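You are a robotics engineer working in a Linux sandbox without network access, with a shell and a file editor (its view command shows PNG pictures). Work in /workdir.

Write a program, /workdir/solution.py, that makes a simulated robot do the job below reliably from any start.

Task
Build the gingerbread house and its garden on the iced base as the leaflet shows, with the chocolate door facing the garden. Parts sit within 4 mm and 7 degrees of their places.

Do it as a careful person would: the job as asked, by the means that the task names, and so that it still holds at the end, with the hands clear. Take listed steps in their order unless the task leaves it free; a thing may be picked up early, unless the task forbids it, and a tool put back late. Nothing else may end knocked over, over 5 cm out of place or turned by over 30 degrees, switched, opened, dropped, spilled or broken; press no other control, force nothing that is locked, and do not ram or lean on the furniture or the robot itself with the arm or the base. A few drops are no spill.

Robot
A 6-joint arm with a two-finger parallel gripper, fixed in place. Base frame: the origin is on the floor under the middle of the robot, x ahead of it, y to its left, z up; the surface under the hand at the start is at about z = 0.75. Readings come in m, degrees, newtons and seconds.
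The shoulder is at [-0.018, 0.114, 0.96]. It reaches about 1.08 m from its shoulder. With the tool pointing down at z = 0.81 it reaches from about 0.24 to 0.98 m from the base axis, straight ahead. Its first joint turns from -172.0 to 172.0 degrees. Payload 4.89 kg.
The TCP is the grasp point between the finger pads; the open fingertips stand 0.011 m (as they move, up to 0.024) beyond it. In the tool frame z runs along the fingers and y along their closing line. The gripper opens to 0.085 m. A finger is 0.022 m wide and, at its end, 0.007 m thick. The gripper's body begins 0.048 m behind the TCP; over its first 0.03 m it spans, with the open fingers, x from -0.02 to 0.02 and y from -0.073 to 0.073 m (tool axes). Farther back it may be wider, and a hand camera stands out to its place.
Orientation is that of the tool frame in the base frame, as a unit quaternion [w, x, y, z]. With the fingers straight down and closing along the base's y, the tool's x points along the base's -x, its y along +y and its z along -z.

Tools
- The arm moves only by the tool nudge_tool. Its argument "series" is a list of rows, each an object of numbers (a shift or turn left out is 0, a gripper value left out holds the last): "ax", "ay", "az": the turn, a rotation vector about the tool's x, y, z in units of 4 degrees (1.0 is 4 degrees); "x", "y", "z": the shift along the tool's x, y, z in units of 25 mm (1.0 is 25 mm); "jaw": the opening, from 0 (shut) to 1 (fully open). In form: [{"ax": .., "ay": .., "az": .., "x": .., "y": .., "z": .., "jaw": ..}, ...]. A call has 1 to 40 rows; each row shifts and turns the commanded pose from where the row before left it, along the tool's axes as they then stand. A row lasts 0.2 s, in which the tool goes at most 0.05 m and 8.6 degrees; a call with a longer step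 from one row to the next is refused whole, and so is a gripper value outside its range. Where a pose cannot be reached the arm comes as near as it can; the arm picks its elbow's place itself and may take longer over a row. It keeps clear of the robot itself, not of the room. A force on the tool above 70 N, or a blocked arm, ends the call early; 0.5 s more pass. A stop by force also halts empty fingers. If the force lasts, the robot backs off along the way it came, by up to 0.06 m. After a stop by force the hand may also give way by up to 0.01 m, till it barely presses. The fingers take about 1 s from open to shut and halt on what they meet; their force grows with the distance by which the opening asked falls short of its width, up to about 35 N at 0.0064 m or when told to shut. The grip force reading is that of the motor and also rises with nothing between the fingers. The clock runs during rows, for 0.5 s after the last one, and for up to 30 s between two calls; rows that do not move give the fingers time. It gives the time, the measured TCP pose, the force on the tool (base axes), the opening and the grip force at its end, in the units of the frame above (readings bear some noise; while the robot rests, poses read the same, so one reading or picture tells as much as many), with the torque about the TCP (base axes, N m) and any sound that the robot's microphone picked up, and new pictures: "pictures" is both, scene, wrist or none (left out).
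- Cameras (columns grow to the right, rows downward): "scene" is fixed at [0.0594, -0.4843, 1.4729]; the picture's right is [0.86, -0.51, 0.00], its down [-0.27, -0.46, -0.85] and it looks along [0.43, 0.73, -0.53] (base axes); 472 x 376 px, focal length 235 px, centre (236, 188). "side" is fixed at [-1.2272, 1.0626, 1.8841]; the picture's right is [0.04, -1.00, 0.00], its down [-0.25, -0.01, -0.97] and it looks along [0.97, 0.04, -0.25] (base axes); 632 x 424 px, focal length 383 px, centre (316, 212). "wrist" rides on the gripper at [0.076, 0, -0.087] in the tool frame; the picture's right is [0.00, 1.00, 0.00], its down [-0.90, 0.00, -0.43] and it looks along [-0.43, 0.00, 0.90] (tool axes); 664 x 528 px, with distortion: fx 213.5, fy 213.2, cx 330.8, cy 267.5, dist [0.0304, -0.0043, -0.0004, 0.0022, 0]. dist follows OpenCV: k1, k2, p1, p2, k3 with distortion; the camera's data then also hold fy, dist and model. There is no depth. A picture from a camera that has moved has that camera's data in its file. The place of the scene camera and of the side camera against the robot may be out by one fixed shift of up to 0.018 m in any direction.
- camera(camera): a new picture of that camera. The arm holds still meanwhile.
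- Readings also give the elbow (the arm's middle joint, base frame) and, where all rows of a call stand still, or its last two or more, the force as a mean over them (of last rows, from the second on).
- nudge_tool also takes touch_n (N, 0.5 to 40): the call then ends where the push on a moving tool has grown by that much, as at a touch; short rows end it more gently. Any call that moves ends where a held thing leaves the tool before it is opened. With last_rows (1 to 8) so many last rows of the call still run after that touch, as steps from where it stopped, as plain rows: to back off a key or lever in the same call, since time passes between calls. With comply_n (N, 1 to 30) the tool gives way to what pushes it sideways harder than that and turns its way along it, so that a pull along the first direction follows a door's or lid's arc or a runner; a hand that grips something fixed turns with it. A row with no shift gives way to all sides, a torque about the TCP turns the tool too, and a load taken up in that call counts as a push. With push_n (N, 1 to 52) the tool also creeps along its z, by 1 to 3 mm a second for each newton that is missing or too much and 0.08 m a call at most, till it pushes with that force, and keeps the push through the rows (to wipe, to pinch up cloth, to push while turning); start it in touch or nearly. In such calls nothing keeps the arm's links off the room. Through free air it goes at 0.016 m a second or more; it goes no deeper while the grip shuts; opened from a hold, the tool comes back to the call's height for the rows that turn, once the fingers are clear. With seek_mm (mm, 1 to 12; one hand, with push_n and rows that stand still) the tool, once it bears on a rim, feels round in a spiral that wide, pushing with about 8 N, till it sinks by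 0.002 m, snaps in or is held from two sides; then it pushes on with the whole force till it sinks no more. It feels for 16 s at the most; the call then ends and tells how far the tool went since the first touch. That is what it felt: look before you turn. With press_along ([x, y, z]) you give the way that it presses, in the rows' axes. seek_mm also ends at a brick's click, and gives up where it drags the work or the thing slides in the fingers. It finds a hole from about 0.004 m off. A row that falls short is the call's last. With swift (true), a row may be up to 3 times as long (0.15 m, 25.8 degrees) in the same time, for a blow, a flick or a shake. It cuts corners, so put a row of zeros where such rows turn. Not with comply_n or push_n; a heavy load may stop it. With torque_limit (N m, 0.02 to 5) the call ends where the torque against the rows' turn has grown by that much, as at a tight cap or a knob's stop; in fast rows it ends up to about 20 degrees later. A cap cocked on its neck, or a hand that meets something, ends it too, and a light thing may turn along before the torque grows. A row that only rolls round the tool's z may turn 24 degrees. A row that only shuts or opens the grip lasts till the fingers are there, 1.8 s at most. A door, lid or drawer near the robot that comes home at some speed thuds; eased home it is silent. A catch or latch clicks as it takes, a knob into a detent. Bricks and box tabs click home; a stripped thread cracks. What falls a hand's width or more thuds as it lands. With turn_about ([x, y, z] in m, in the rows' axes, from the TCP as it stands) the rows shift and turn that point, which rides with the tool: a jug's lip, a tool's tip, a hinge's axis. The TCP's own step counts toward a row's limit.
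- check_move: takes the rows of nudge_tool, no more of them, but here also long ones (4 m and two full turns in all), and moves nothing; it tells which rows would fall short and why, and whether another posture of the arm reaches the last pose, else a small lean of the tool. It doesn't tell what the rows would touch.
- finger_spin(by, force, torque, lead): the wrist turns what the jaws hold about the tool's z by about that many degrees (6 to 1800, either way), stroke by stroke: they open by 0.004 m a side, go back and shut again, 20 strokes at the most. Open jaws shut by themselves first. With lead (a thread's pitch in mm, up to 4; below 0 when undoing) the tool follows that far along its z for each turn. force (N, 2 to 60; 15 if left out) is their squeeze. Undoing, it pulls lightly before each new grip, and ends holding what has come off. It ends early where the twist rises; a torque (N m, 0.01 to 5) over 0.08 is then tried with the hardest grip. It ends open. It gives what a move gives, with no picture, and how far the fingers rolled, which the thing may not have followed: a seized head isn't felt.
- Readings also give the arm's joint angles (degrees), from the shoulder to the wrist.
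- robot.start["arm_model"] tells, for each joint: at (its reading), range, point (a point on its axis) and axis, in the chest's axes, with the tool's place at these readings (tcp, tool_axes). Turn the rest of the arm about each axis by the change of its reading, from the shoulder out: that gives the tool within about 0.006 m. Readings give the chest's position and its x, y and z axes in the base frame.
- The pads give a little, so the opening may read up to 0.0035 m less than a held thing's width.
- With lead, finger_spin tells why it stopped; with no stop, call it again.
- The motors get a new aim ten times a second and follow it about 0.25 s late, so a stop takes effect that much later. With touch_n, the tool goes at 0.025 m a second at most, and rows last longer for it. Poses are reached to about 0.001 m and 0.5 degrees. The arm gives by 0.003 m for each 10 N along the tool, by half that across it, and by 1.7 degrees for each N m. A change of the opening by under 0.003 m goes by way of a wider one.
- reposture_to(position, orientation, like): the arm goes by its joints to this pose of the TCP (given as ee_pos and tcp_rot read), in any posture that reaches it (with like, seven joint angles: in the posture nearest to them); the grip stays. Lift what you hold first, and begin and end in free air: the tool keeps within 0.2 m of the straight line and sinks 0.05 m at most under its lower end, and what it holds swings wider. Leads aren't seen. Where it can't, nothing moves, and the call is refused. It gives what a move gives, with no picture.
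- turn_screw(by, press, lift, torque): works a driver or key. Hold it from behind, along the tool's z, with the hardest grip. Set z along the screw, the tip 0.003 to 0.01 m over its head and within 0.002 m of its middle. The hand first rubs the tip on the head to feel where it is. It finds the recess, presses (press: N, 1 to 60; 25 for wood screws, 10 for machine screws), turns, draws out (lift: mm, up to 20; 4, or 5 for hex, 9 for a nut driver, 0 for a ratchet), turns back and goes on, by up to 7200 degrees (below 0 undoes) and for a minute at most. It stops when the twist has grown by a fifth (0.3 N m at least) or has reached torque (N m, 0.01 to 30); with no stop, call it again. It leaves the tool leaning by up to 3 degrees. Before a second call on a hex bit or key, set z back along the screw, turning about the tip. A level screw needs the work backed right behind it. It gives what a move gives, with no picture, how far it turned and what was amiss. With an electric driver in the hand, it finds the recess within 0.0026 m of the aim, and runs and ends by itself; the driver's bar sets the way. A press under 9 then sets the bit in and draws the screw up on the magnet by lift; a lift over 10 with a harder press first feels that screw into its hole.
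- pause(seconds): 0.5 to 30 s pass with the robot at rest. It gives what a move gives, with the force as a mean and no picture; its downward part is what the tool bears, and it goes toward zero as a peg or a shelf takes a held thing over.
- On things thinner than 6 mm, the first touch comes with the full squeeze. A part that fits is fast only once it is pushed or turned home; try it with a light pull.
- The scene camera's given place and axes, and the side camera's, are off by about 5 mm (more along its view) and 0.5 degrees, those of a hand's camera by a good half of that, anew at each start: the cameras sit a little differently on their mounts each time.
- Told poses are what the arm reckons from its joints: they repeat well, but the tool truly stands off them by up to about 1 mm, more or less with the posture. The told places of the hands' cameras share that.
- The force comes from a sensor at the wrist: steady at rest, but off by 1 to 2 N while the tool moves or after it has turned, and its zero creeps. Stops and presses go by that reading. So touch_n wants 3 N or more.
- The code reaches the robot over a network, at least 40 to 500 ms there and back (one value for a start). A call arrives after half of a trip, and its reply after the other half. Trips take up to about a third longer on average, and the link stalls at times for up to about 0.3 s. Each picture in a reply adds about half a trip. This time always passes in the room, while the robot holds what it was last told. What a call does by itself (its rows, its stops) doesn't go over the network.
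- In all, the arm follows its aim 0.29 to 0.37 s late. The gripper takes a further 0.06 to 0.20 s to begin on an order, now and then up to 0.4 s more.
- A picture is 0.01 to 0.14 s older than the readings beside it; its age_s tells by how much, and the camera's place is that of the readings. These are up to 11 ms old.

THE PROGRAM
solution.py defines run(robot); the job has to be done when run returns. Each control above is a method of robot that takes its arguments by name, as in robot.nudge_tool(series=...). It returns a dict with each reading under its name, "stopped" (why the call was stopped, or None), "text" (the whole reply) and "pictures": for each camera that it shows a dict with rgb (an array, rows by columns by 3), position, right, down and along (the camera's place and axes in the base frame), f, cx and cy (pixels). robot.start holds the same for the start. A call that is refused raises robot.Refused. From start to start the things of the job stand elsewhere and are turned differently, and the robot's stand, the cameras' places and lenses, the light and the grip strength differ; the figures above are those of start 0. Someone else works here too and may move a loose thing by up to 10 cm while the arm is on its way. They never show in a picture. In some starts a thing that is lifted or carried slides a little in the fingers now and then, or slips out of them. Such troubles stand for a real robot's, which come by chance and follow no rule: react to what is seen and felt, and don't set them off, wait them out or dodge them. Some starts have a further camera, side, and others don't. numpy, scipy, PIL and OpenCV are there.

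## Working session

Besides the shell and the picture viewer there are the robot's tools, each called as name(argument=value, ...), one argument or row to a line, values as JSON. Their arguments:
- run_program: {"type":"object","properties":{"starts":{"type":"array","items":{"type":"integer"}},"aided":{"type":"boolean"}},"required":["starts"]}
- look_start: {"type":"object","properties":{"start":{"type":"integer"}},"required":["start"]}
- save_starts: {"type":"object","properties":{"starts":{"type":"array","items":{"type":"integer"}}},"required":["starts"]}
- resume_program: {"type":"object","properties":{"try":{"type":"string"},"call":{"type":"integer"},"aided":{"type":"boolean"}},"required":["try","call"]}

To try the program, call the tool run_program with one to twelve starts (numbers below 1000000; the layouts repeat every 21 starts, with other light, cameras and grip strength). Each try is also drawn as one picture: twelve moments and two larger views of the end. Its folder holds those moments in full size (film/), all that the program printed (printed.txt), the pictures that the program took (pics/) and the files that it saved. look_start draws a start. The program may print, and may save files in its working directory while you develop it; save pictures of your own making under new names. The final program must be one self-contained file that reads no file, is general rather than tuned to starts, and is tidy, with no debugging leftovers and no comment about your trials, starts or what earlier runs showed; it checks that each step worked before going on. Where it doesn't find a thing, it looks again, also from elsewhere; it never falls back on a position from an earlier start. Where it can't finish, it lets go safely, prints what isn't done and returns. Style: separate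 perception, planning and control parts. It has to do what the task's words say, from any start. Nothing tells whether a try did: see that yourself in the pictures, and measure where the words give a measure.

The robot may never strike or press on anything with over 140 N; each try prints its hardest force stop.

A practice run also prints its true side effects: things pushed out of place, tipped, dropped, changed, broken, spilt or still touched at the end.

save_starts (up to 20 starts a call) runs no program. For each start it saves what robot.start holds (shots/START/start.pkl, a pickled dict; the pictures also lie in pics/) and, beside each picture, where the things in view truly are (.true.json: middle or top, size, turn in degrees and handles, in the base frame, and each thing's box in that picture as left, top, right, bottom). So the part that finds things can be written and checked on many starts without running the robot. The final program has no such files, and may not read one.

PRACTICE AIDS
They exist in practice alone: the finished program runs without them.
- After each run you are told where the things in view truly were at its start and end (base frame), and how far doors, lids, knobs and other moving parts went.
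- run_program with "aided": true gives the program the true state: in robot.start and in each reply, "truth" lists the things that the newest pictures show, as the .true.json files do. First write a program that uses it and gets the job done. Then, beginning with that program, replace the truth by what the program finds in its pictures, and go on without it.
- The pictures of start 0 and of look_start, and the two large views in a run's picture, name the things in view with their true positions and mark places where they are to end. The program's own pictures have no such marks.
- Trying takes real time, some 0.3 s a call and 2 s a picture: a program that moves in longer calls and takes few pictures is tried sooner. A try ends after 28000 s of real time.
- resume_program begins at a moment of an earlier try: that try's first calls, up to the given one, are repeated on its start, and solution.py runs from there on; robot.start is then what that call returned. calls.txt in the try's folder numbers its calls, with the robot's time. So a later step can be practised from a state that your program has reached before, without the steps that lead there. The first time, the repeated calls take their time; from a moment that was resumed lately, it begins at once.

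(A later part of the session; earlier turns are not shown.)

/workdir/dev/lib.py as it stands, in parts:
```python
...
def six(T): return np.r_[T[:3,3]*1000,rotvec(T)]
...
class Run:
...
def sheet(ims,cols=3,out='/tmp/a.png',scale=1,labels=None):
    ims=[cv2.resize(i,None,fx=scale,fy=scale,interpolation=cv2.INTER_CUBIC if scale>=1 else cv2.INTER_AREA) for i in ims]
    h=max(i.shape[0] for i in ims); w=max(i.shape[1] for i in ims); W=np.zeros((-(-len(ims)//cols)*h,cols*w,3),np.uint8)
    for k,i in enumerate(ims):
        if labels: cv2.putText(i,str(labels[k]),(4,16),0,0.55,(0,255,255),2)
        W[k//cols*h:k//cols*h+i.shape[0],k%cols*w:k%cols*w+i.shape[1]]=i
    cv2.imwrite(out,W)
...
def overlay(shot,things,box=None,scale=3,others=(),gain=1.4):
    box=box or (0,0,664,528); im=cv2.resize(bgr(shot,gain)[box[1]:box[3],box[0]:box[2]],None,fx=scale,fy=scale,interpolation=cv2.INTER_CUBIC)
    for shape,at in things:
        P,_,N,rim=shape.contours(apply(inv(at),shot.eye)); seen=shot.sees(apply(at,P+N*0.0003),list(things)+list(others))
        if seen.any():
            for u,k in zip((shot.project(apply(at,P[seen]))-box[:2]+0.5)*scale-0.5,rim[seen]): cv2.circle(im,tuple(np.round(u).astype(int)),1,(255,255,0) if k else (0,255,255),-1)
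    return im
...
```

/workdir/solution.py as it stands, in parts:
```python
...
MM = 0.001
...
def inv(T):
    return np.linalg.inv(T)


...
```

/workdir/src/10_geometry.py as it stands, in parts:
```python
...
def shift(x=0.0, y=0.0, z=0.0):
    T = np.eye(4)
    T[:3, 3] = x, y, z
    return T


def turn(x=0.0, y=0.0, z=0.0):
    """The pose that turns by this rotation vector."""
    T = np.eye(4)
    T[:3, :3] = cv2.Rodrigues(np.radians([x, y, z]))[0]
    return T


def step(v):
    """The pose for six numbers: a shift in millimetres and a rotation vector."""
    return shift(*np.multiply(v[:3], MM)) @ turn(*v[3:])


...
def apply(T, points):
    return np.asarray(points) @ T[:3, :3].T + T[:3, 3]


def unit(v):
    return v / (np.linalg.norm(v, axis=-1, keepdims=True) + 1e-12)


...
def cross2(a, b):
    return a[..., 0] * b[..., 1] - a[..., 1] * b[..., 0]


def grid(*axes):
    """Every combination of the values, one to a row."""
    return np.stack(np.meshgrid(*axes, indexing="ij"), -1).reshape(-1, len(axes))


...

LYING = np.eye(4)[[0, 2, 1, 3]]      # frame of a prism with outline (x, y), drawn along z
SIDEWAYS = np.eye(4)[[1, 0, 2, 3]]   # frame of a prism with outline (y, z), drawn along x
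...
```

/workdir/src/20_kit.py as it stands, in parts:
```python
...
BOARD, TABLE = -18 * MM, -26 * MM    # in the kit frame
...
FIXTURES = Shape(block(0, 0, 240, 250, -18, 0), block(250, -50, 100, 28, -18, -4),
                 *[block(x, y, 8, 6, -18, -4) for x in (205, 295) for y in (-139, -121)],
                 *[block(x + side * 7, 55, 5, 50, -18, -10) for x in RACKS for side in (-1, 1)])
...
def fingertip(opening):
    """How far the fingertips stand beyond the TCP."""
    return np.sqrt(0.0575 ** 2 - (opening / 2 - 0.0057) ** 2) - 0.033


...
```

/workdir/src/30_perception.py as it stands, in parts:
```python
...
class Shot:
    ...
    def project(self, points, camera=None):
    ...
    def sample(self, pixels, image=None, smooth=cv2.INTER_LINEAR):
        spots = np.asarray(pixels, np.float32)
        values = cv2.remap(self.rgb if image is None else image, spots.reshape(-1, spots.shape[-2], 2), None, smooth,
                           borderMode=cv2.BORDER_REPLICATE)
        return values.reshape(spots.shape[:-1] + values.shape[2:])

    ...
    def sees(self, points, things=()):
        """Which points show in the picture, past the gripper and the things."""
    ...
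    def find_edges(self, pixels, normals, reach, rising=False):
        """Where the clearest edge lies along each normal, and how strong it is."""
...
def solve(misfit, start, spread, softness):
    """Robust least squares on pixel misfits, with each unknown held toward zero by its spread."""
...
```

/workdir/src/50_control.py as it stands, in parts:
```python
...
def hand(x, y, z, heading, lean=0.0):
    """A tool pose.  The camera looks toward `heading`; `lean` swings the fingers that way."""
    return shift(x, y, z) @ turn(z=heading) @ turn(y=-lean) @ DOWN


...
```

View /tmp/a.png

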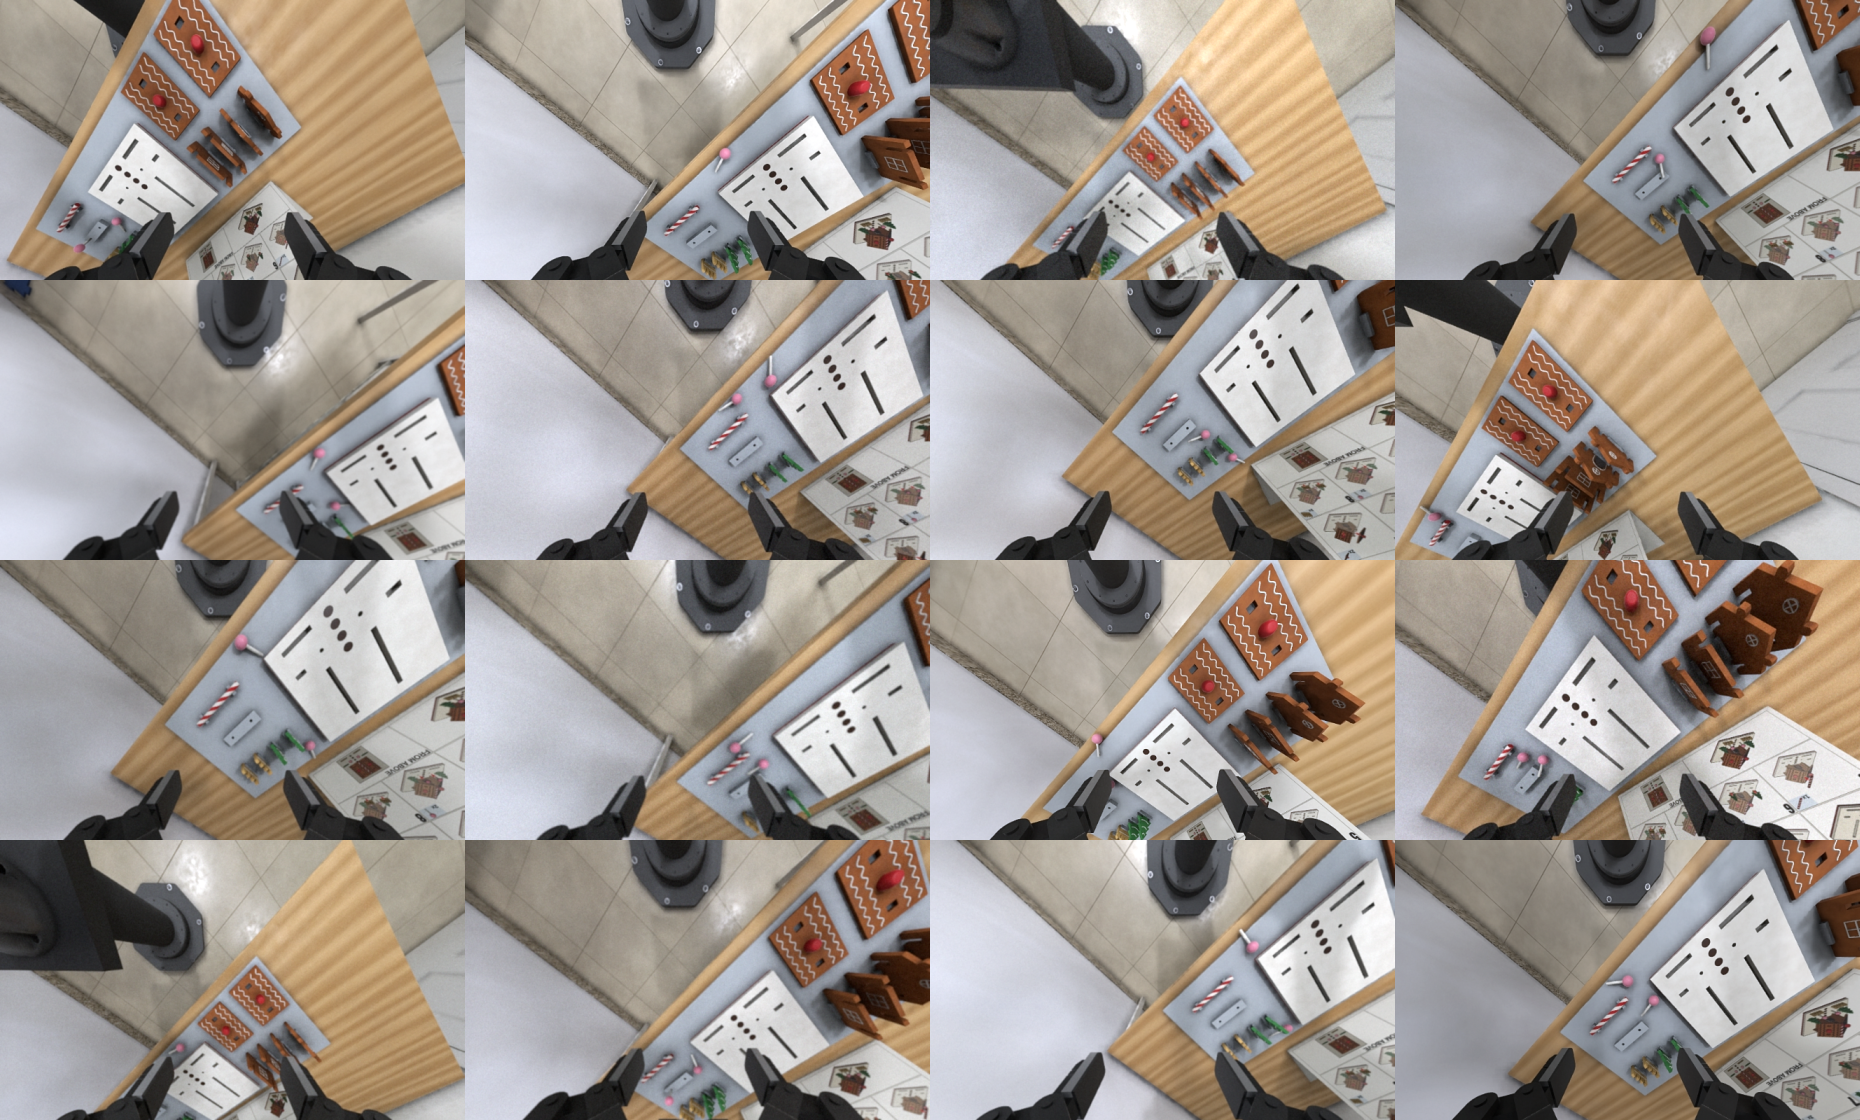

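```bash
cd /workdir && cat > src/35_parts.py <<'E'


# ---------------------------------------------------------------------------------------- the parts

def likeness(colours, tint):
    """How well the colours match a tint, given as shares of red and green (0 to 1)."""
    shares = (colours[..., :2] + 1) / (colours.sum(-1, keepdims=True) + 3)
    grey = np.array([1 / 3, 1 / 3])
    way = np.subtract(tint, grey)
    depth = (shares - grey) @ way / (way @ way)
    aside = np.abs(cross2(shares - grey, way)) / (way @ way) / np.maximum(depth, 0.5)
    return np.clip((depth - 0.5) / 0.25, 0, 1) * np.clip((0.3 - aside) / 0.12, 0, 1)


def traces(shot, shape, pose, others):
    """The contour samples of a shape that show in the shot, in the shape's frame."""
    contours = shape.contours(apply(inv(pose), shot.eye))
    seen = shot.sees(apply(pose, contours[0] + 0.3 * MM * contours[2]), [(shape, pose), *others])
    return [column[seen] for column in contours]


def rate(shot, tint, samples, poses, reach):
    """For each pose, how well the samples lie on edges with the tint on their inner side."""
    points, along, out, rim = samples
    turns = poses[:, :3, :3].transpose(0, 2, 1)
    placed = points @ turns + poses[:, None, :3, 3]
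    pixels, normals = shot.normals(placed, along @ turns)
    outward = shot.project(placed + out @ turns * 0.1 * MM) - pixels
    normals *= np.sign((outward * normals).sum(-1, keepdims=True)) * reach
    inner, outer = shot.sample(pixels - normals), shot.sample(pixels + normals)
    contrast = np.tanh(np.abs(inner - outer).sum(-1) / (0.15 * (inner + outer).sum(-1) + 15))
    return (contrast + 0.5 * rim * (likeness(inner, tint) - 0.5 * likeness(outer, tint))).sum(1)


def refine(shots, shape, place, start, slack, others):
    """Fits the numbers v of the pose place(v) to nearby edges; also gives the share of the rim that they bear out."""
    def misfit(v):
        pose = place(v)
        return np.concatenate([((shot.project(apply(pose, points)) - found) * normals).sum(1)
                               for shot, points, found, normals, _ in matches])

    v = start
    for reach in (3, 2, 1.5):
        pose, matches, expected = place(v), [], 0
        for shot in shots:
            points, along, _, rim = traces(shot, shape, pose, others)
            if len(points) < 12:
                continue
            pixels, normals = shot.normals(apply(pose, points), along @ pose[:3, :3].T)
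            found, strength = shot.find_edges(pixels, normals, reach)
            good = strength > 2.5
            matches.append((shot, points[good], found[good], normals[good], rim[good]))
            expected += rim.sum()
        if expected < 12:
            return v, 0.0
        v = solve(misfit, v, slack, reach / 4)
    return v, ((np.abs(misfit(v)) < 0.8) & np.concatenate([match[4] for match in matches])).sum() / expected


def tinted(shot, kind, pose, others):
    """The share of the visible part that has the kind's tint."""
    skin = kind.shape.skin[::max(1, len(kind.shape.skin) // 400)]
    points = apply(pose, skin)
    points = points[shot.sees(points + 0.5 * MM * unit(shot.eye - points), [(kind.shape, pose), *others])]
    return likeness(shot.sample(shot.project(points)), kind.tint).mean() if len(points) > 5 else 0.0


def fit(shots, kind, guess, slack, others=(), pivot=None):
    """The pose of a part near a guess and how well the shots bear it out (0 to 1).

    `slack` is how far the pose may be off, as six numbers in the axes of `pivot` (the part's own if left out)."""
    pivot = guess if pivot is None else pivot
    slack, rest = np.array(slack, float), inv(pivot) @ guess
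    place = lambda v: pivot @ step(v) @ rest
    random = np.random.default_rng(0)
    elite = np.zeros((1, 6))
    for scatter, reach in ((1.0, 3.0), (0.4, 2.0), (0.15, 1.5), (0.06, 1.0)):
        tries = np.vstack([elite, random.choice(elite, 1200) + random.normal(0, scatter, (1200, 6)) * slack])
        poses = np.tile(np.eye(4), (len(tries), 1, 1))
        poses[:, :3, :3] = Rotation.from_rotvec(tries[:, 3:], degrees=True).as_matrix()
        poses[:, :3, 3] = tries[:, :3] * MM
        merit = -0.5 * ((tries / slack) ** 2).sum(1)
        for shot in shots:
            samples = traces(shot, kind.shape, place(elite[0]), others)
            if len(samples[0]):
                merit += rate(shot, kind.tint, samples, pivot @ poses @ rest, reach)
        elite = tries[np.argsort(-merit)[:30]]
    v, support = refine(shots, kind.shape, place, elite[0], slack, others)
    return place(v), support * min(1.0, tinted(shots[-1], kind, place(v), others) / 0.2)
E
cat >> src/20_kit.py <<'E'


@dataclass(eq=False)
class Kind:
    """A kind of part."""
    name: str
    shape: Shape
    tint: tuple          # its shares of red and green under white light
    width: float         # where it is gripped
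    squeeze: float       # the opening to ask for: enough to hold it, too little to crush it


GINGER = 0.51, 0.305
WALL = Kind("wall", WALL, GINGER, 8 * MM, 5.5 * MM)
GABLE = Kind("gable", GABLE, GINGER, 8 * MM, 5.5 * MM)
ROOF = Kind("roof panel", ROOF, GINGER, 22 * MM, 19.3 * MM)
CANDY = Kind("candy stick", CANDY, (0.6, 0.19), 12 * MM, 10 * MM)
TREE = Kind("tree", TREE, (0.25, 0.475), 8 * MM, 6.9 * MM)
POP = Kind("cake pop", POP, (0.42, 0.26), 24 * MM, 22.9 * MM)
FENCE = Kind("fence", FENCE, (0.445, 0.355), 8 * MM, 6.9 * MM)
E
cd dev && python3 - <<'E'
from lib import *
r=Run(7); r.rig.gain=np.array([1.18,1.16,1.19])
R=lambda x:shift(x,0.055,BOARD)@turn(z=90)
th={'wall':(WALL,R(-0.18)),'wall2':(WALL,R(-0.225)),'gable':(GABLE,R(-0.275)),'gable2':(GABLE,R(-0.325)),'roof':(ROOF,shift(-0.195,-0.11,BOARD)),'roof2':(ROOF,shift(-0.32,-0.11,BOARD)),'candy':(CANDY,shift(0.25,-0.13,-0.006)@turn(z=90)),'tree':(TREE,R(0.18)),'tree2':(TREE,R(0.225)),'fence':(FENCE,R(0.275)),'fence2':(FENCE,R(0.32))}
rng=np.random.default_rng(1)
names=list(th)
for i,nm in enumerate(names):
    k,P=th[nm]; s=r.shot(10+10*i); others=[(th[o][0].shape,th[o][1]) for o in names[i+1:]]+[(FIXTURES,np.eye(4))]
    slack=(4,2,0.7,1,1,1.5) if k not in(ROOF,CANDY) else (4,4,0.7,0.3,0.3,3)
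    for t in range(3):
        e=rng.normal(0,1,6)*slack*np.array([1,1,0,0,0,1])*(t>0); t0=time.time()
        Q,sup=fit([s],k,P@step(e),slack,others); print(nm,e,'->',six(inv(P)@Q),'%.2f tint %.2f %.1fs'%(sup,tinted(s,k,Q,others),time.time()-t0))
s=r.shot(8); px=s.project(np.array([[0.28,-0.05,0.034]])); c=s.sample(px+grid([-6,0,6],[-6,0,6])); print(c,c[:,:2]/c.sum(1,keepdims=True))
E
```

```text
wall [ 0.00  0.00  0.00 -0.00  0.00  0.00] -> [ 0.63 -0.33 -0.33 -0.23 -0.07 -0.09] 0.93 tint 0.48 1.4s
wall [-2.15  1.16  0.00  0.00  0.00  0.82] -> [ 0.59 -0.28 -0.31 -0.18 -0.04 -0.07] 0.93 tint 0.48 0.9s
wall [-2.95 -0.33 -0.00  0.00  0.00 -0.44] -> [ 0.58 -0.35 -0.31 -0.24 -0.03 -0.10] 0.93 tint 0.48 0.7s
wall2 [-0.00 -0.00  0.00 -0.00  0.00  0.00] -> [ 0.56 -0.35 -0.48 -0.17  0.23 -0.04] 0.91 tint 0.47 0.7s
wall2 [-10.84  -3.78  -0.00  -0.00   0.00   0.33] -> [ 0.37 -0.43 -0.37 -0.24  0.37 -0.07] 0.93 tint 0.47 1.1s
wall2 [ 8.47 -2.22 -0.00  0.00  0.00  0.99] -> [ 0.72 -0.41 -0.57 -0.22  0.12 -0.05] 0.91 tint 0.47 1.6s
gable [-0.00 -0.00  0.00  0.00 -0.00 -0.00] -> [ 0.56 -0.47  0.10 -0.23 -0.39 -0.08] 0.87 tint 0.43 1.3s
gable [-0.29 -1.89 -0.00  0.00  0.00 -0.76] -> [ 0.58 -0.57  0.11 -0.30 -0.40 -0.13] 0.87 tint 0.44 1.3s
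gable [ 2.37  1.78  0.00 -0.00  0.00 -0.75] -> [ 0.57 -0.43  0.10 -0.20 -0.40 -0.06] 0.87 tint 0.43 1.4s
gable2 [ 0.00 -0.00  0.00 -0.00 -0.00 -0.00] -> [ 0.36 -0.22 -0.06 -0.13 -0.28 -0.05] 0.94 tint 0.44 1.4s
gable2 [ 0.22  0.55 -0.00 -0.00  0.00 -0.70] -> [ 0.36 -0.22 -0.06 -0.13 -0.29 -0.06] 0.94 tint 0.44 1.5s
gable2 [ 0.94  1.52 -0.00  0.00  0.00 -0.45] -> [ 0.36 -0.18 -0.06 -0.11 -0.30 -0.03] 0.94 tint 0.44 1.6s
roof [-0.00  0.00  0.00  0.00 -0.00 -0.00] -> [ 0.15 -0.05  0.40 -0.03 -0.00  0.07] 0.99 tint 0.58 1.0s
roof [-0.44 -1.78  0.00  0.00 -0.00 -3.59] -> [ 0.16 -0.06  0.41 -0.03 -0.00  0.06] 0.99 tint 0.58 1.1s
roof [ 3.54  2.72 -0.00 -0.00  0.00  1.41] -> [ 0.16 -0.05  0.41 -0.03 -0.00  0.07] 0.99 tint 0.58 1.1s
roof2 [ 0.00  0.00 -0.00 -0.00  0.00 -0.00] -> [ 0.21 -0.33 -0.08  0.01  0.00 -0.09] 1.00 tint 0.58 1.1s
roof2 [-0.55  0.13 -0.00  0.00 -0.00  2.59] -> [ 0.21 -0.33 -0.09  0.01  0.00 -0.08] 1.00 tint 0.58 1.0s
roof2 [-0.50  2.68  0.00  0.00 -0.00 -4.54] -> [ 0.22 -0.33 -0.09  0.01 -0.00 -0.11] 1.00 tint 0.58 0.8s
candy [ 0.00 -0.00 -0.00  0.00 -0.00  0.00] -> [ 0.05 -0.76 -0.13 -0.01 -0.00 -0.03] 0.71 tint 0.21 0.4s
candy [ 0.14  0.05 -0.00  0.00 -0.00  2.00] -> [ 0.05 -0.77 -0.13 -0.01 -0.00 -0.02] 0.71 tint 0.21 0.4s
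candy [ 6.10 -6.10 -0.00  0.00  0.00 -3.00] -> [ 0.05 -0.79 -0.15 -0.00 -0.00 -0.05] 0.72 tint 0.21 0.4s
tree [-0.00  0.00 -0.00 -0.00 -0.00  0.00] -> [ 1.37  0.46 -0.10  0.55 -0.52  0.20] 0.62 tint 0.15 0.3s
tree [-1.62  0.56 -0.00 -0.00 -0.00 -1.43] -> [ 1.28 -0.21 -0.10  0.20 -0.65 -1.42] 0.82 tint 0.45 0.3s
tree [ 0.03 -2.25 -0.00  0.00 -0.00 -0.08] -> [ 1.39 -0.29 -0.12  0.08 -0.71 -1.00] 0.82 tint 0.47 0.3s
tree2 [ 0.00 -0.00 -0.00  0.00  0.00 -0.00] -> [ 1.29  0.20 -0.14  0.08 -0.38  0.67] 0.84 tint 0.19 0.4s
tree2 [ 3.33 -1.18 -0.00 -0.00 -0.00  2.44] -> [ 1.35 -0.12 -0.13 -0.35 -0.40  1.02] 0.87 tint 0.20 0.4s
tree2 [-4.70  0.32 -0.00 -0.00  0.00 -0.35] -> [ 1.11  0.10 -0.06 -0.09 -0.20  0.06] 0.84 tint 0.42 0.3s
fence [-0.00  0.00  0.00  0.00  0.00  0.00] -> [ 0.67 -0.17 -0.14 -0.29 -0.10 -0.22] 0.89 tint 0.46 1.0s
fence [-2.37 -0.25 -0.00  0.00 -0.00  0.26] -> [ 0.62 -0.17 -0.10 -0.29 -0.06 -0.21] 0.89 tint 0.46 1.0s
fence [-6.68  1.66 -0.00 -0.00  0.00  1.98] -> [ 0.49  0.04 -0.00  0.00  0.05 -0.01] 0.90 tint 0.46 0.9s
fence2 [ 0.00  0.00 -0.00  0.00  0.00 -0.00] -> [ 0.69 -0.02  0.01 -0.32  0.09  0.03] 0.83 tint 0.77 0.8s
fence2 [-3.12  0.17 -0.00  0.00 -0.00  1.84] -> [ 0.64  0.12  0.04 -0.12  0.14  0.26] 0.83 tint 0.78 0.5s
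fence2 [ 3.85 -5.42  0.00 -0.00  0.00  0.25] -> [ 0.79 -0.42 -0.05 -0.89 -0.00 -0.19] 0.84 tint 0.77 0.5s
[[  96.91   59.01   73.67]
 [ 113.22   69.34   85.52]
 [ 133.28   83.37  102.28]
 [  91.29   54.94   68.30]
 [ 121.80   73.41   90.97]
 [ 144.63   90.01  111.53]
 [ 101.85   61.77   77.40]
 [ 135.63   82.32  101.32]
 [ 160.80  101.14  125.18]] [[ 0.42  0.26]
 [ 0.42  0.26]
 [ 0.42  0.26]
 [ 0.43  0.26]
 [ 0.43  0.26]
 [ 0.42  0.26]
 [ 0.42  0.26]
 [ 0.42  0.26]
 [ 0.42  0.26]]
```

```bash
cd /workdir && python3 - <<'E'
s=open('src/35_parts.py').read()
a=s.index('def rate('); b=s.index('def refine(')
s=s[:a]+'''def flanks(shot, samples, poses, reach):
    """For each pose, the colours just inside and just outside the contour samples."""
    points, along, out, _ = samples
    turns = poses[:, :3, :3].transpose(0, 2, 1)
    placed = points @ turns + poses[:, None, :3, 3]
    pixels, normals = shot.normals(placed, along @ turns)
    outward = shot.project(placed + out @ turns * 0.1 * MM) - pixels
    normals *= np.sign((outward * normals).sum(-1, keepdims=True)) * reach
    return shot.sample(pixels - normals), shot.sample(pixels + normals)


def contrast(a, b):
    return np.tanh(np.abs(a - b).sum(-1) / (0.15 * (a + b).sum(-1) + 15))


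'''+s[b:]
a=s.index('def tinted('); b=s.index('def fit(')
s=s[:a]+'''def tinted(shot, kind, pose, others):
    """The share of the part's visible rim that has the kind's tint."""
    samples = traces(shot, kind.shape, pose, others)
    if samples[3].sum() < 8:
        return 0.0
    return likeness(flanks(shot, samples, pose[None], 2.5)[0][0, samples[3]], kind.tint).mean()


'''+s[b:]
s=s.replace('''                merit += rate(shot, kind.tint, samples, pivot @ poses @ rest, reach)
''','''                inner, outer = flanks(shot, samples, pivot @ poses @ rest, reach)
                colouring = likeness(inner, kind.tint) - 0.5 * likeness(outer, kind.tint)
                merit += (contrast(inner, outer) + 0.5 * samples[3] * colouring).sum(1)
''').replace("/ 0.2)","/ 0.3)")
open('src/35_parts.py','w').write(s)
E
cd dev && python3 - <<'E'
from lib import *
r=Run(7); r.rig.gain=np.array([1.18,1.16,1.19])
T=fingertip(0.008); top=lambda h,d:hand(0,0,h-d+T,0)
rng=np.random.default_rng(1)
seats=[(WALL.shape,shift(0.043,0.04,-0.01)@turn(z=90)),(WALL.shape,shift(-0.043,0.04,-0.01)@turn(z=90)),(GABLE.shape,shift(0,-0.003,0)@turn(z=180))]
ims=[]
for i,(k,G) in enumerate([(WALL,top(0.073,0.018))]*2+[(GABLE,top(0.101,0.026))]*2):
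  for n in (15+10*i,16+10*i):
    s=r.shot(n); others=seats[:i]+[(FIXTURES,np.eye(4))]
    slack=(4,0.3,4,0.3,5,0.3)
    for t in range(5):
        e=rng.normal(0,1,6)*slack*np.array([1,0,1,0,1,0])*(t>0); t0=time.time()
        Q,sup=fit([s],k,s.tool@step(e)@inv(G),slack,others,s.tool); print(n,e[[0,2,4]],'->',six(G@inv(s.tool)@Q),'%.2f tint %.2f %.1fs'%(sup,tinted(s,k,Q,others),time.time()-t0))
    ims.append(overlay(s,[(k.shape,Q)],(290,130,370,440),2.8,others))
sheet(ims,8)
E
```

```text
15 [ 0.00  0.00  0.00] -> [ 1.91  0.37 -5.57  0.16  1.06 -0.14] 0.78 tint 0.72 0.9s
15 [-2.15  1.46  0.14] -> [ 1.93  0.38 -5.60  0.16  1.06 -0.13] 0.78 tint 0.72 0.8s
15 [-2.95 -1.93  0.20] -> [ 3.47  0.29 -1.14  0.13 -0.60 -0.08] 0.62 tint 0.76 1.0s
15 [-3.13  0.03  6.47] -> [ 0.97  0.55 -7.87  0.27  2.19 -0.06] 0.80 tint 0.71 0.7s
15 [-10.84  -0.70   1.07] -> [ 1.94  0.38 -5.62  0.17  1.08 -0.12] 0.78 tint 0.73 0.6s
16 [ 0.00 -0.00  0.00] -> [ 4.57  0.44 -2.03  0.19 -1.57 -0.01] 0.73 tint 0.84 1.0s
16 [-2.06  0.67 -6.14] -> [ 4.73  0.45 -2.14  0.20 -1.66  0.01] 0.73 tint 0.84 1.0s
16 [-0.29 -0.39  0.18] -> [ 4.54  0.43 -2.00  0.19 -1.55 -0.01] 0.74 tint 0.84 0.7s
16 [ 2.37  1.28  3.66] -> [ 4.52  0.44 -2.01  0.19 -1.54 -0.01] 0.73 tint 0.84 0.6s
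16 [ 3.52  3.66 -6.24] -> [ 2.59  0.51 -5.91  0.23  0.64  0.01] 0.75 tint 0.82 0.5s
25 [ 0.00 -0.00  0.00] -> [ 2.01  0.11 -6.96  0.09  0.15  0.10] 0.64 tint 0.92 0.6s
25 [ 0.94 -6.60  6.12] -> [ 3.02  0.18 -2.14  0.17 -1.35  0.18] 0.61 tint 0.87 0.6s
25 [-3.24  1.01 -1.73] -> [ 2.03  0.09 -6.98  0.10  0.15  0.09] 0.65 tint 0.92 0.6s
25 [-0.44  3.10 -8.15] -> [ 3.65  0.13 -2.68  0.12 -1.98  0.17] 0.64 tint 0.90 0.6s
25 [ 3.54 -2.56  2.23] -> [ 3.19  0.16 -2.33  0.14 -1.45  0.18] 0.63 tint 0.88 0.8s
26 [ 0.00 -0.00  0.00] -> [ 2.41  0.37 -1.88  0.20 -1.01 -0.00] 0.61 tint 0.83 0.7s
26 [-0.55 -5.70 -3.26] -> [ 2.32  0.36 -1.80  0.20 -0.95 -0.01] 0.60 tint 0.83 0.7s
26 [-0.50  4.88 -4.38] -> [  0.62   0.39 -10.89   0.13   0.77   0.01] 0.73 tint 0.83 0.7s
26 [ 7.01 -2.75 -0.96] -> [ 2.34  0.36 -1.82  0.20 -0.98 -0.01] 0.60 tint 0.83 0.6s
26 [ 0.14 -2.86 -5.17] -> [ 2.41  0.36 -1.87  0.20 -1.02 -0.00] 0.60 tint 0.83 0.6s
35 [ 0.00 -0.00  0.00] -> [ 3.52 -0.39 -8.59 -0.22  1.52  0.33] 0.60 tint 0.90 0.6s
35 [-5.00 -3.36 -1.74] -> [ 25.24  -0.12   5.12  -0.05 -12.35   0.02] 0.55 tint 0.60 0.5s
35 [-1.62 -0.71 -1.60] -> [ 29.86  -0.06   6.13  -0.07 -15.61   0.03] 0.55 tint 0.62 0.4s
35 [ 0.03 -4.37 -0.27] -> [ 29.74  -0.07   6.28  -0.07 -15.58   0.03] 0.56 tint 0.62 0.4s
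35 [ 2.05 -0.91  1.41] -> [ 3.92 -0.51 -7.89 -0.23 -1.03  0.22] 0.56 tint 0.91 0.4s
36 [ 0.00 -0.00 -0.00] -> [11.73 -0.57 -7.37 -0.23 -2.73  0.03] 0.62 tint 0.93 0.4s
36 [-4.70 -8.55  4.50] -> [13.72 -0.43  3.50 -0.25 -5.20  0.06] 0.53 tint 0.79 0.4s
36 [-2.52  2.80  9.86] -> [11.15 -0.42 -7.65 -0.21 -1.21  0.16] 0.57 tint 0.93 0.5s
36 [-2.37 -0.29 -0.15] -> [11.36 -0.41 -7.70 -0.20 -1.33  0.16] 0.57 tint 0.93 0.5s
36 [-6.68 -2.30  3.19] -> [10.52 -0.60 -7.05 -0.22 -0.96  0.05] 0.59 tint 0.93 0.4s
45 [ 0.00 -0.00  0.00] -> [27.12 -0.81 -1.94 -0.28 -9.12  0.34] 0.55 tint 0.74 0.4s
45 [-3.12 -6.22 -2.30] -> [20.96  0.12  4.95  0.04 -9.72 -0.02] 0.18 tint 0.49 0.3s
45 [ 3.85  0.17  5.55] -> [ 6.95 -0.66 -3.39 -0.22 -1.96  0.18] 0.59 tint 0.81 0.4s
45 [ 2.19  7.31 -5.32] -> [18.69  0.06 -9.39  0.02 -9.43 -0.14] 0.47 tint 0.66 0.5s
45 [-2.69 -5.06 -4.85] -> [ 32.27  -0.55   0.02  -0.23 -12.55   0.26] 0.53 tint 0.50 0.4s
46 [ 0.00 -0.00 -0.00] -> [14.63 -0.50 -9.70 -0.19 -2.56  0.02] 0.68 tint 0.89 0.4s
46 [-1.75 -1.33 -1.47] -> [12.67 -0.48 -8.28 -0.16 -1.67  0.05] 0.62 tint 0.89 0.4s
46 [-1.29 -2.66 -6.32] -> [13.63 -0.36 -4.80 -0.14 -4.86  0.14] 0.47 tint 0.85 0.4s
46 [-4.57  1.44 -2.00] -> [ 15.39  -0.53 -10.23  -0.21  -2.84   0.00] 0.70 tint 0.89 0.4s
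46 [ 1.68 -5.65 -3.51] -> [ 5.26 -0.20  3.70 -0.09 -4.80  0.23] 0.37 tint 0.57 0.6s
```

View /tmp/a.png

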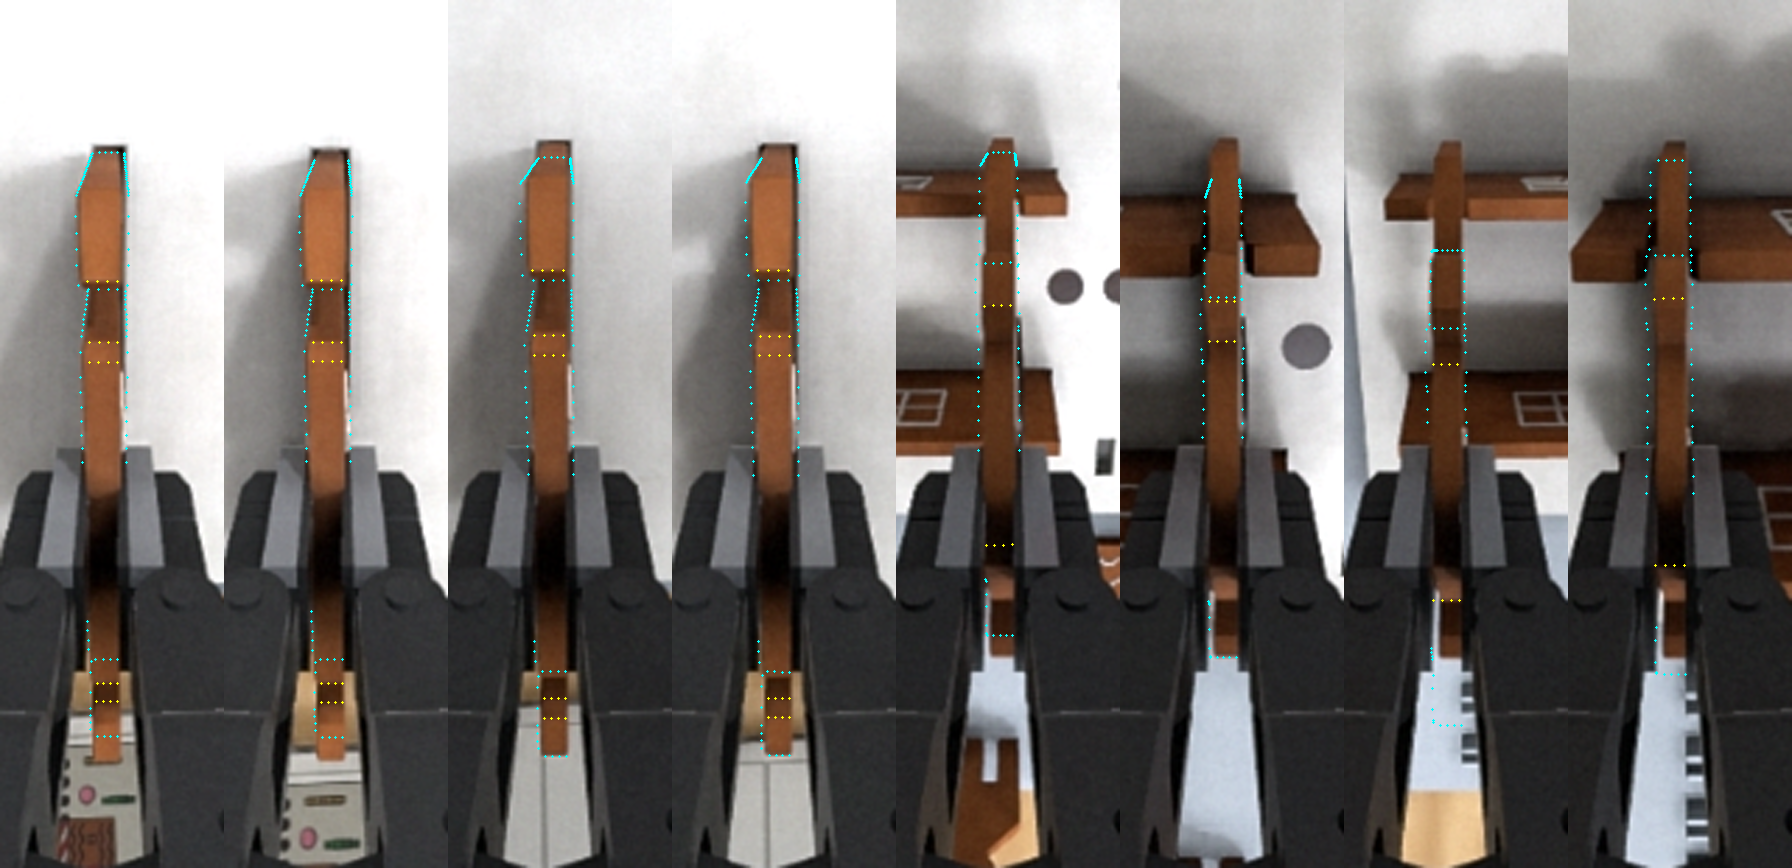

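```bash
cd /workdir && python3 - <<'E'
s=open('src/10_geometry.py').read()
s=s.replace('''LYING = np.eye''','''class EdgeOn(Shape):
    """A plate seen edge-on, where only the short edges across it tell how it lies in its plane."""

    def contours(self, eye):
        columns = super().contours(eye)
        return [column[np.abs(columns[1][:, 1]) > 0.9] for column in columns]


LYING = np.eye''')
open('src/10_geometry.py','w').write(s)
s=open('src/35_parts.py').read()
s=s.replace("if len(points) < 12:","if len(points) < 4:").replace("if expected < 12:","if expected < 4:").replace("samples[3].sum() < 8","samples[3].sum() < 4")
open('src/35_parts.py','w').write(s)
E
cd dev && cat > /tmp/t1.py <<'E'
from lib import *
from dataclasses import replace
r=Run(7); r.rig.gain=np.array([1.18,1.16,1.19])
T=fingertip(0.008); top=lambda h,d:hand(0,0,h-d+T,0)
rng=np.random.default_rng(1)
seats=[(WALL.shape,shift(0.043,0.04,-0.01)@turn(z=90)),(WALL.shape,shift(-0.043,0.04,-0.01)@turn(z=90)),(GABLE.shape,shift(0,-0.003,0)@turn(z=180))]
ims=[]
for i,(k,G) in enumerate([(WALL,top(0.073,0.018))]*2+[(GABLE,top(0.101,0.026))]*2):
  k=replace(k,shape=EdgeOn(*k.shape.solids))
  for n in (15+10*i,16+10*i):
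    s=r.shot(n); others=seats[:i]+[(FIXTURES,np.eye(4))]
    for t in range(5):
        slack=(4,0.05,4,0.05,5,0.05) if t else (0.7,0.05,0.7,0.05,0.5,0.05)
        e=rng.normal(0,1,6)*slack*np.array([1,0,1,0,1,0])*(t>1); t0=time.time()
        Q,sup=fit([s],k,s.tool@step(e)@inv(G),slack,others,s.tool); print(n,e[[0,2,4]],'->',six(G@inv(s.tool)@Q)[[0,2,4]],'%.2f tint %.2f %.1fs'%(sup,tinted(s,k,Q,others),time.time()-t0))
        if t==0: ims.append(overlay(s,[(k.shape,Q)],(290,130,370,440),2.8,others))
sheet(ims,8)
E
PYTHONPATH=. python3 /tmp/t1.py
```

```text
Traceback (most recent call last):
  File "/tmp/t1.py", line 1, in <module>
    from lib import *
  File "/workdir/dev/lib.py", line 3, in <module>
    if not _f.endswith('debug.py'): exec(compile(open(_f).read(),_f,'exec'))
                                    ~~~~^^^^^^^^^^^^^^^^^^^^^^^^^^^^^^^^^^^^
  File "/workdir/src/10_geometry.py", line 10, in <module>
    import cv2
ModuleNotFoundError: No module named 'cv2'
```

View /tmp/a.png

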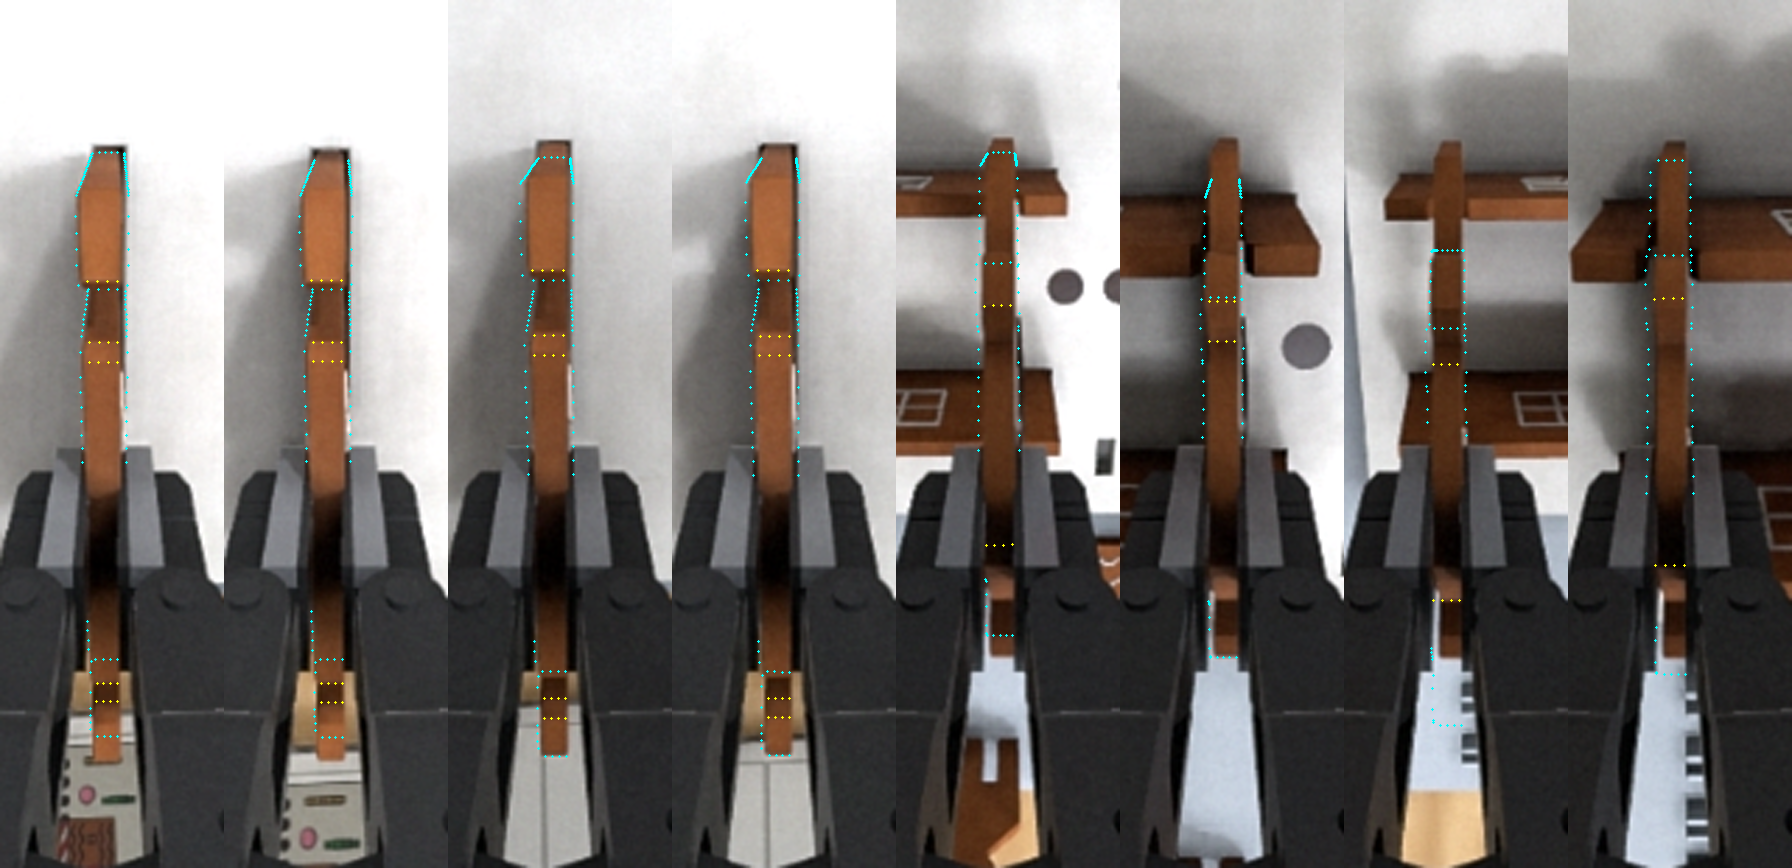

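```bash
cd /workdir/dev && python3 - < /tmp/t1.py
```

```text
15 [ 0.00  0.00  0.00] -> [ 0.50  0.92 -0.03] 0.44 tint 0.83 0.3s
15 [-0.00  0.00  0.00] -> [-0.10  2.18  0.23] 1.00 tint 0.75 0.4s
15 [-2.95 -1.93  0.20] -> [-0.11  2.18  0.23] 1.00 tint 0.75 0.4s
15 [-3.13  0.03  6.47] -> [-0.11  2.17  0.24] 1.00 tint 0.75 0.4s
15 [-10.84  -0.70   1.07] -> [-0.08  2.13  0.24] 1.00 tint 0.76 0.4s
16 [ 0.00 -0.00  0.00] -> [ 0.85  0.64 -0.06] 0.75 tint 1.00 0.3s
16 [-0.00  0.00 -0.00] -> [-1.37  2.30  1.02] 0.75 tint 1.00 0.3s
16 [-0.29 -0.39  0.18] -> [-1.42  2.34  1.05] 0.75 tint 1.00 0.3s
16 [ 2.37  1.28  3.66] -> [-1.63  2.49  1.15] 0.75 tint 1.00 0.3s
16 [ 3.52  3.66 -6.24] -> [-0.24  1.47  0.47] 0.75 tint 1.00 0.4s
25 [ 0.00 -0.00  0.00] -> [-0.53  0.30 -0.03] 0.38 tint 0.91 0.4s
25 [ 0.00 -0.00  0.00] -> [-1.26  0.92  0.25] 0.62 tint 0.83 0.4s
25 [-3.24  1.01 -1.73] -> [-1.24  0.89  0.26] 0.62 tint 0.83 0.4s
25 [-0.44  3.10 -8.15] -> [-1.22  0.87  0.23] 0.62 tint 0.83 0.4s
25 [ 3.54 -2.56  2.23] -> [-1.29  0.94  0.26] 0.62 tint 0.82 0.4s
26 [ 0.00 -0.00  0.00] -> [-0.19 -0.01 -0.10] 0.50 tint 0.96 0.3s
26 [-0.00 -0.00 -0.00] -> [ 0.35 -0.31  0.08] 0.58 tint 0.97 0.4s
26 [-0.50  4.88 -4.38] -> [ 6.39 -4.41 -3.44] 0.17 tint 0.93 0.4s
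26 [ 7.01 -2.75 -0.96] -> [-6.25  4.81  2.73] 0.92 tint 0.95 0.2s
26 [ 0.14 -2.86 -5.17] -> [-4.29  3.22  1.73] 0.83 tint 0.96 0.2s
35 [ 0.00 -0.00  0.00] -> [-0.50 -0.06  0.10] 0.42 tint 0.89 0.2s
35 [-0.00 -0.00 -0.00] -> [-0.60  1.90 -0.24] 0.75 tint 0.83 0.2s
35 [-1.62 -0.71 -1.60] -> [-0.59  1.88 -0.23] 0.75 tint 0.83 0.2s
35 [ 0.03 -4.37 -0.27] -> [-0.62  1.95 -0.22] 0.67 tint 0.82 0.2s
35 [ 2.05 -0.91  1.41] -> [-0.60  1.90 -0.24] 0.67 tint 0.83 0.2s
36 [ 0.00 -0.00 -0.00] -> [ 0.83  0.45 -0.26] 0.50 tint 0.93 0.3s
36 [-0.00 -0.00  0.00] -> [-0.65  2.07 -0.54] 0.92 tint 0.86 0.2s
36 [-2.52  2.80  9.86] -> [-0.99  0.81  3.94] 0.67 tint 0.85 0.2s
36 [-2.37 -0.29 -0.15] -> [-0.66  2.06 -0.51] 0.92 tint 0.86 0.3s
36 [-6.68 -2.30  3.19] -> [-0.99  0.85  3.93] 0.67 tint 0.84 0.3s
45 [ 0.00 -0.00  0.00] -> [ 0.24  0.13 -0.10] 0.42 tint 0.79 0.2s
45 [-0.00 -0.00 -0.00] -> [ 0.18  1.64 -0.37] 0.75 tint 0.76 0.3s
45 [ 3.85  0.17  5.55] -> [ 0.16  1.65 -0.37] 0.75 tint 0.75 0.2s
45 [ 2.19  7.31 -5.32] -> [ 0.24  1.52 -0.40] 0.75 tint 0.76 0.1s
45 [-2.69 -5.06 -4.85] -> [ 0.17  1.69 -0.38] 0.75 tint 0.75 0.2s
46 [ 0.00 -0.00 -0.00] -> [ 0.22  0.17 -0.10] 0.33 tint 0.85 0.2s
46 [-0.00 -0.00 -0.00] -> [ 0.18  1.76 -0.86] 1.00 tint 0.82 0.2s
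46 [-1.29 -2.66 -6.32] -> [ 0.19  1.79 -0.88] 1.00 tint 0.82 0.2s
46 [-4.57  1.44 -2.00] -> [ 0.19  1.69 -0.81] 1.00 tint 0.82 0.2s
46 [ 1.68 -5.65 -3.51] -> [-5.15  5.38  2.10] 0.83 tint 0.57 0.3s
```

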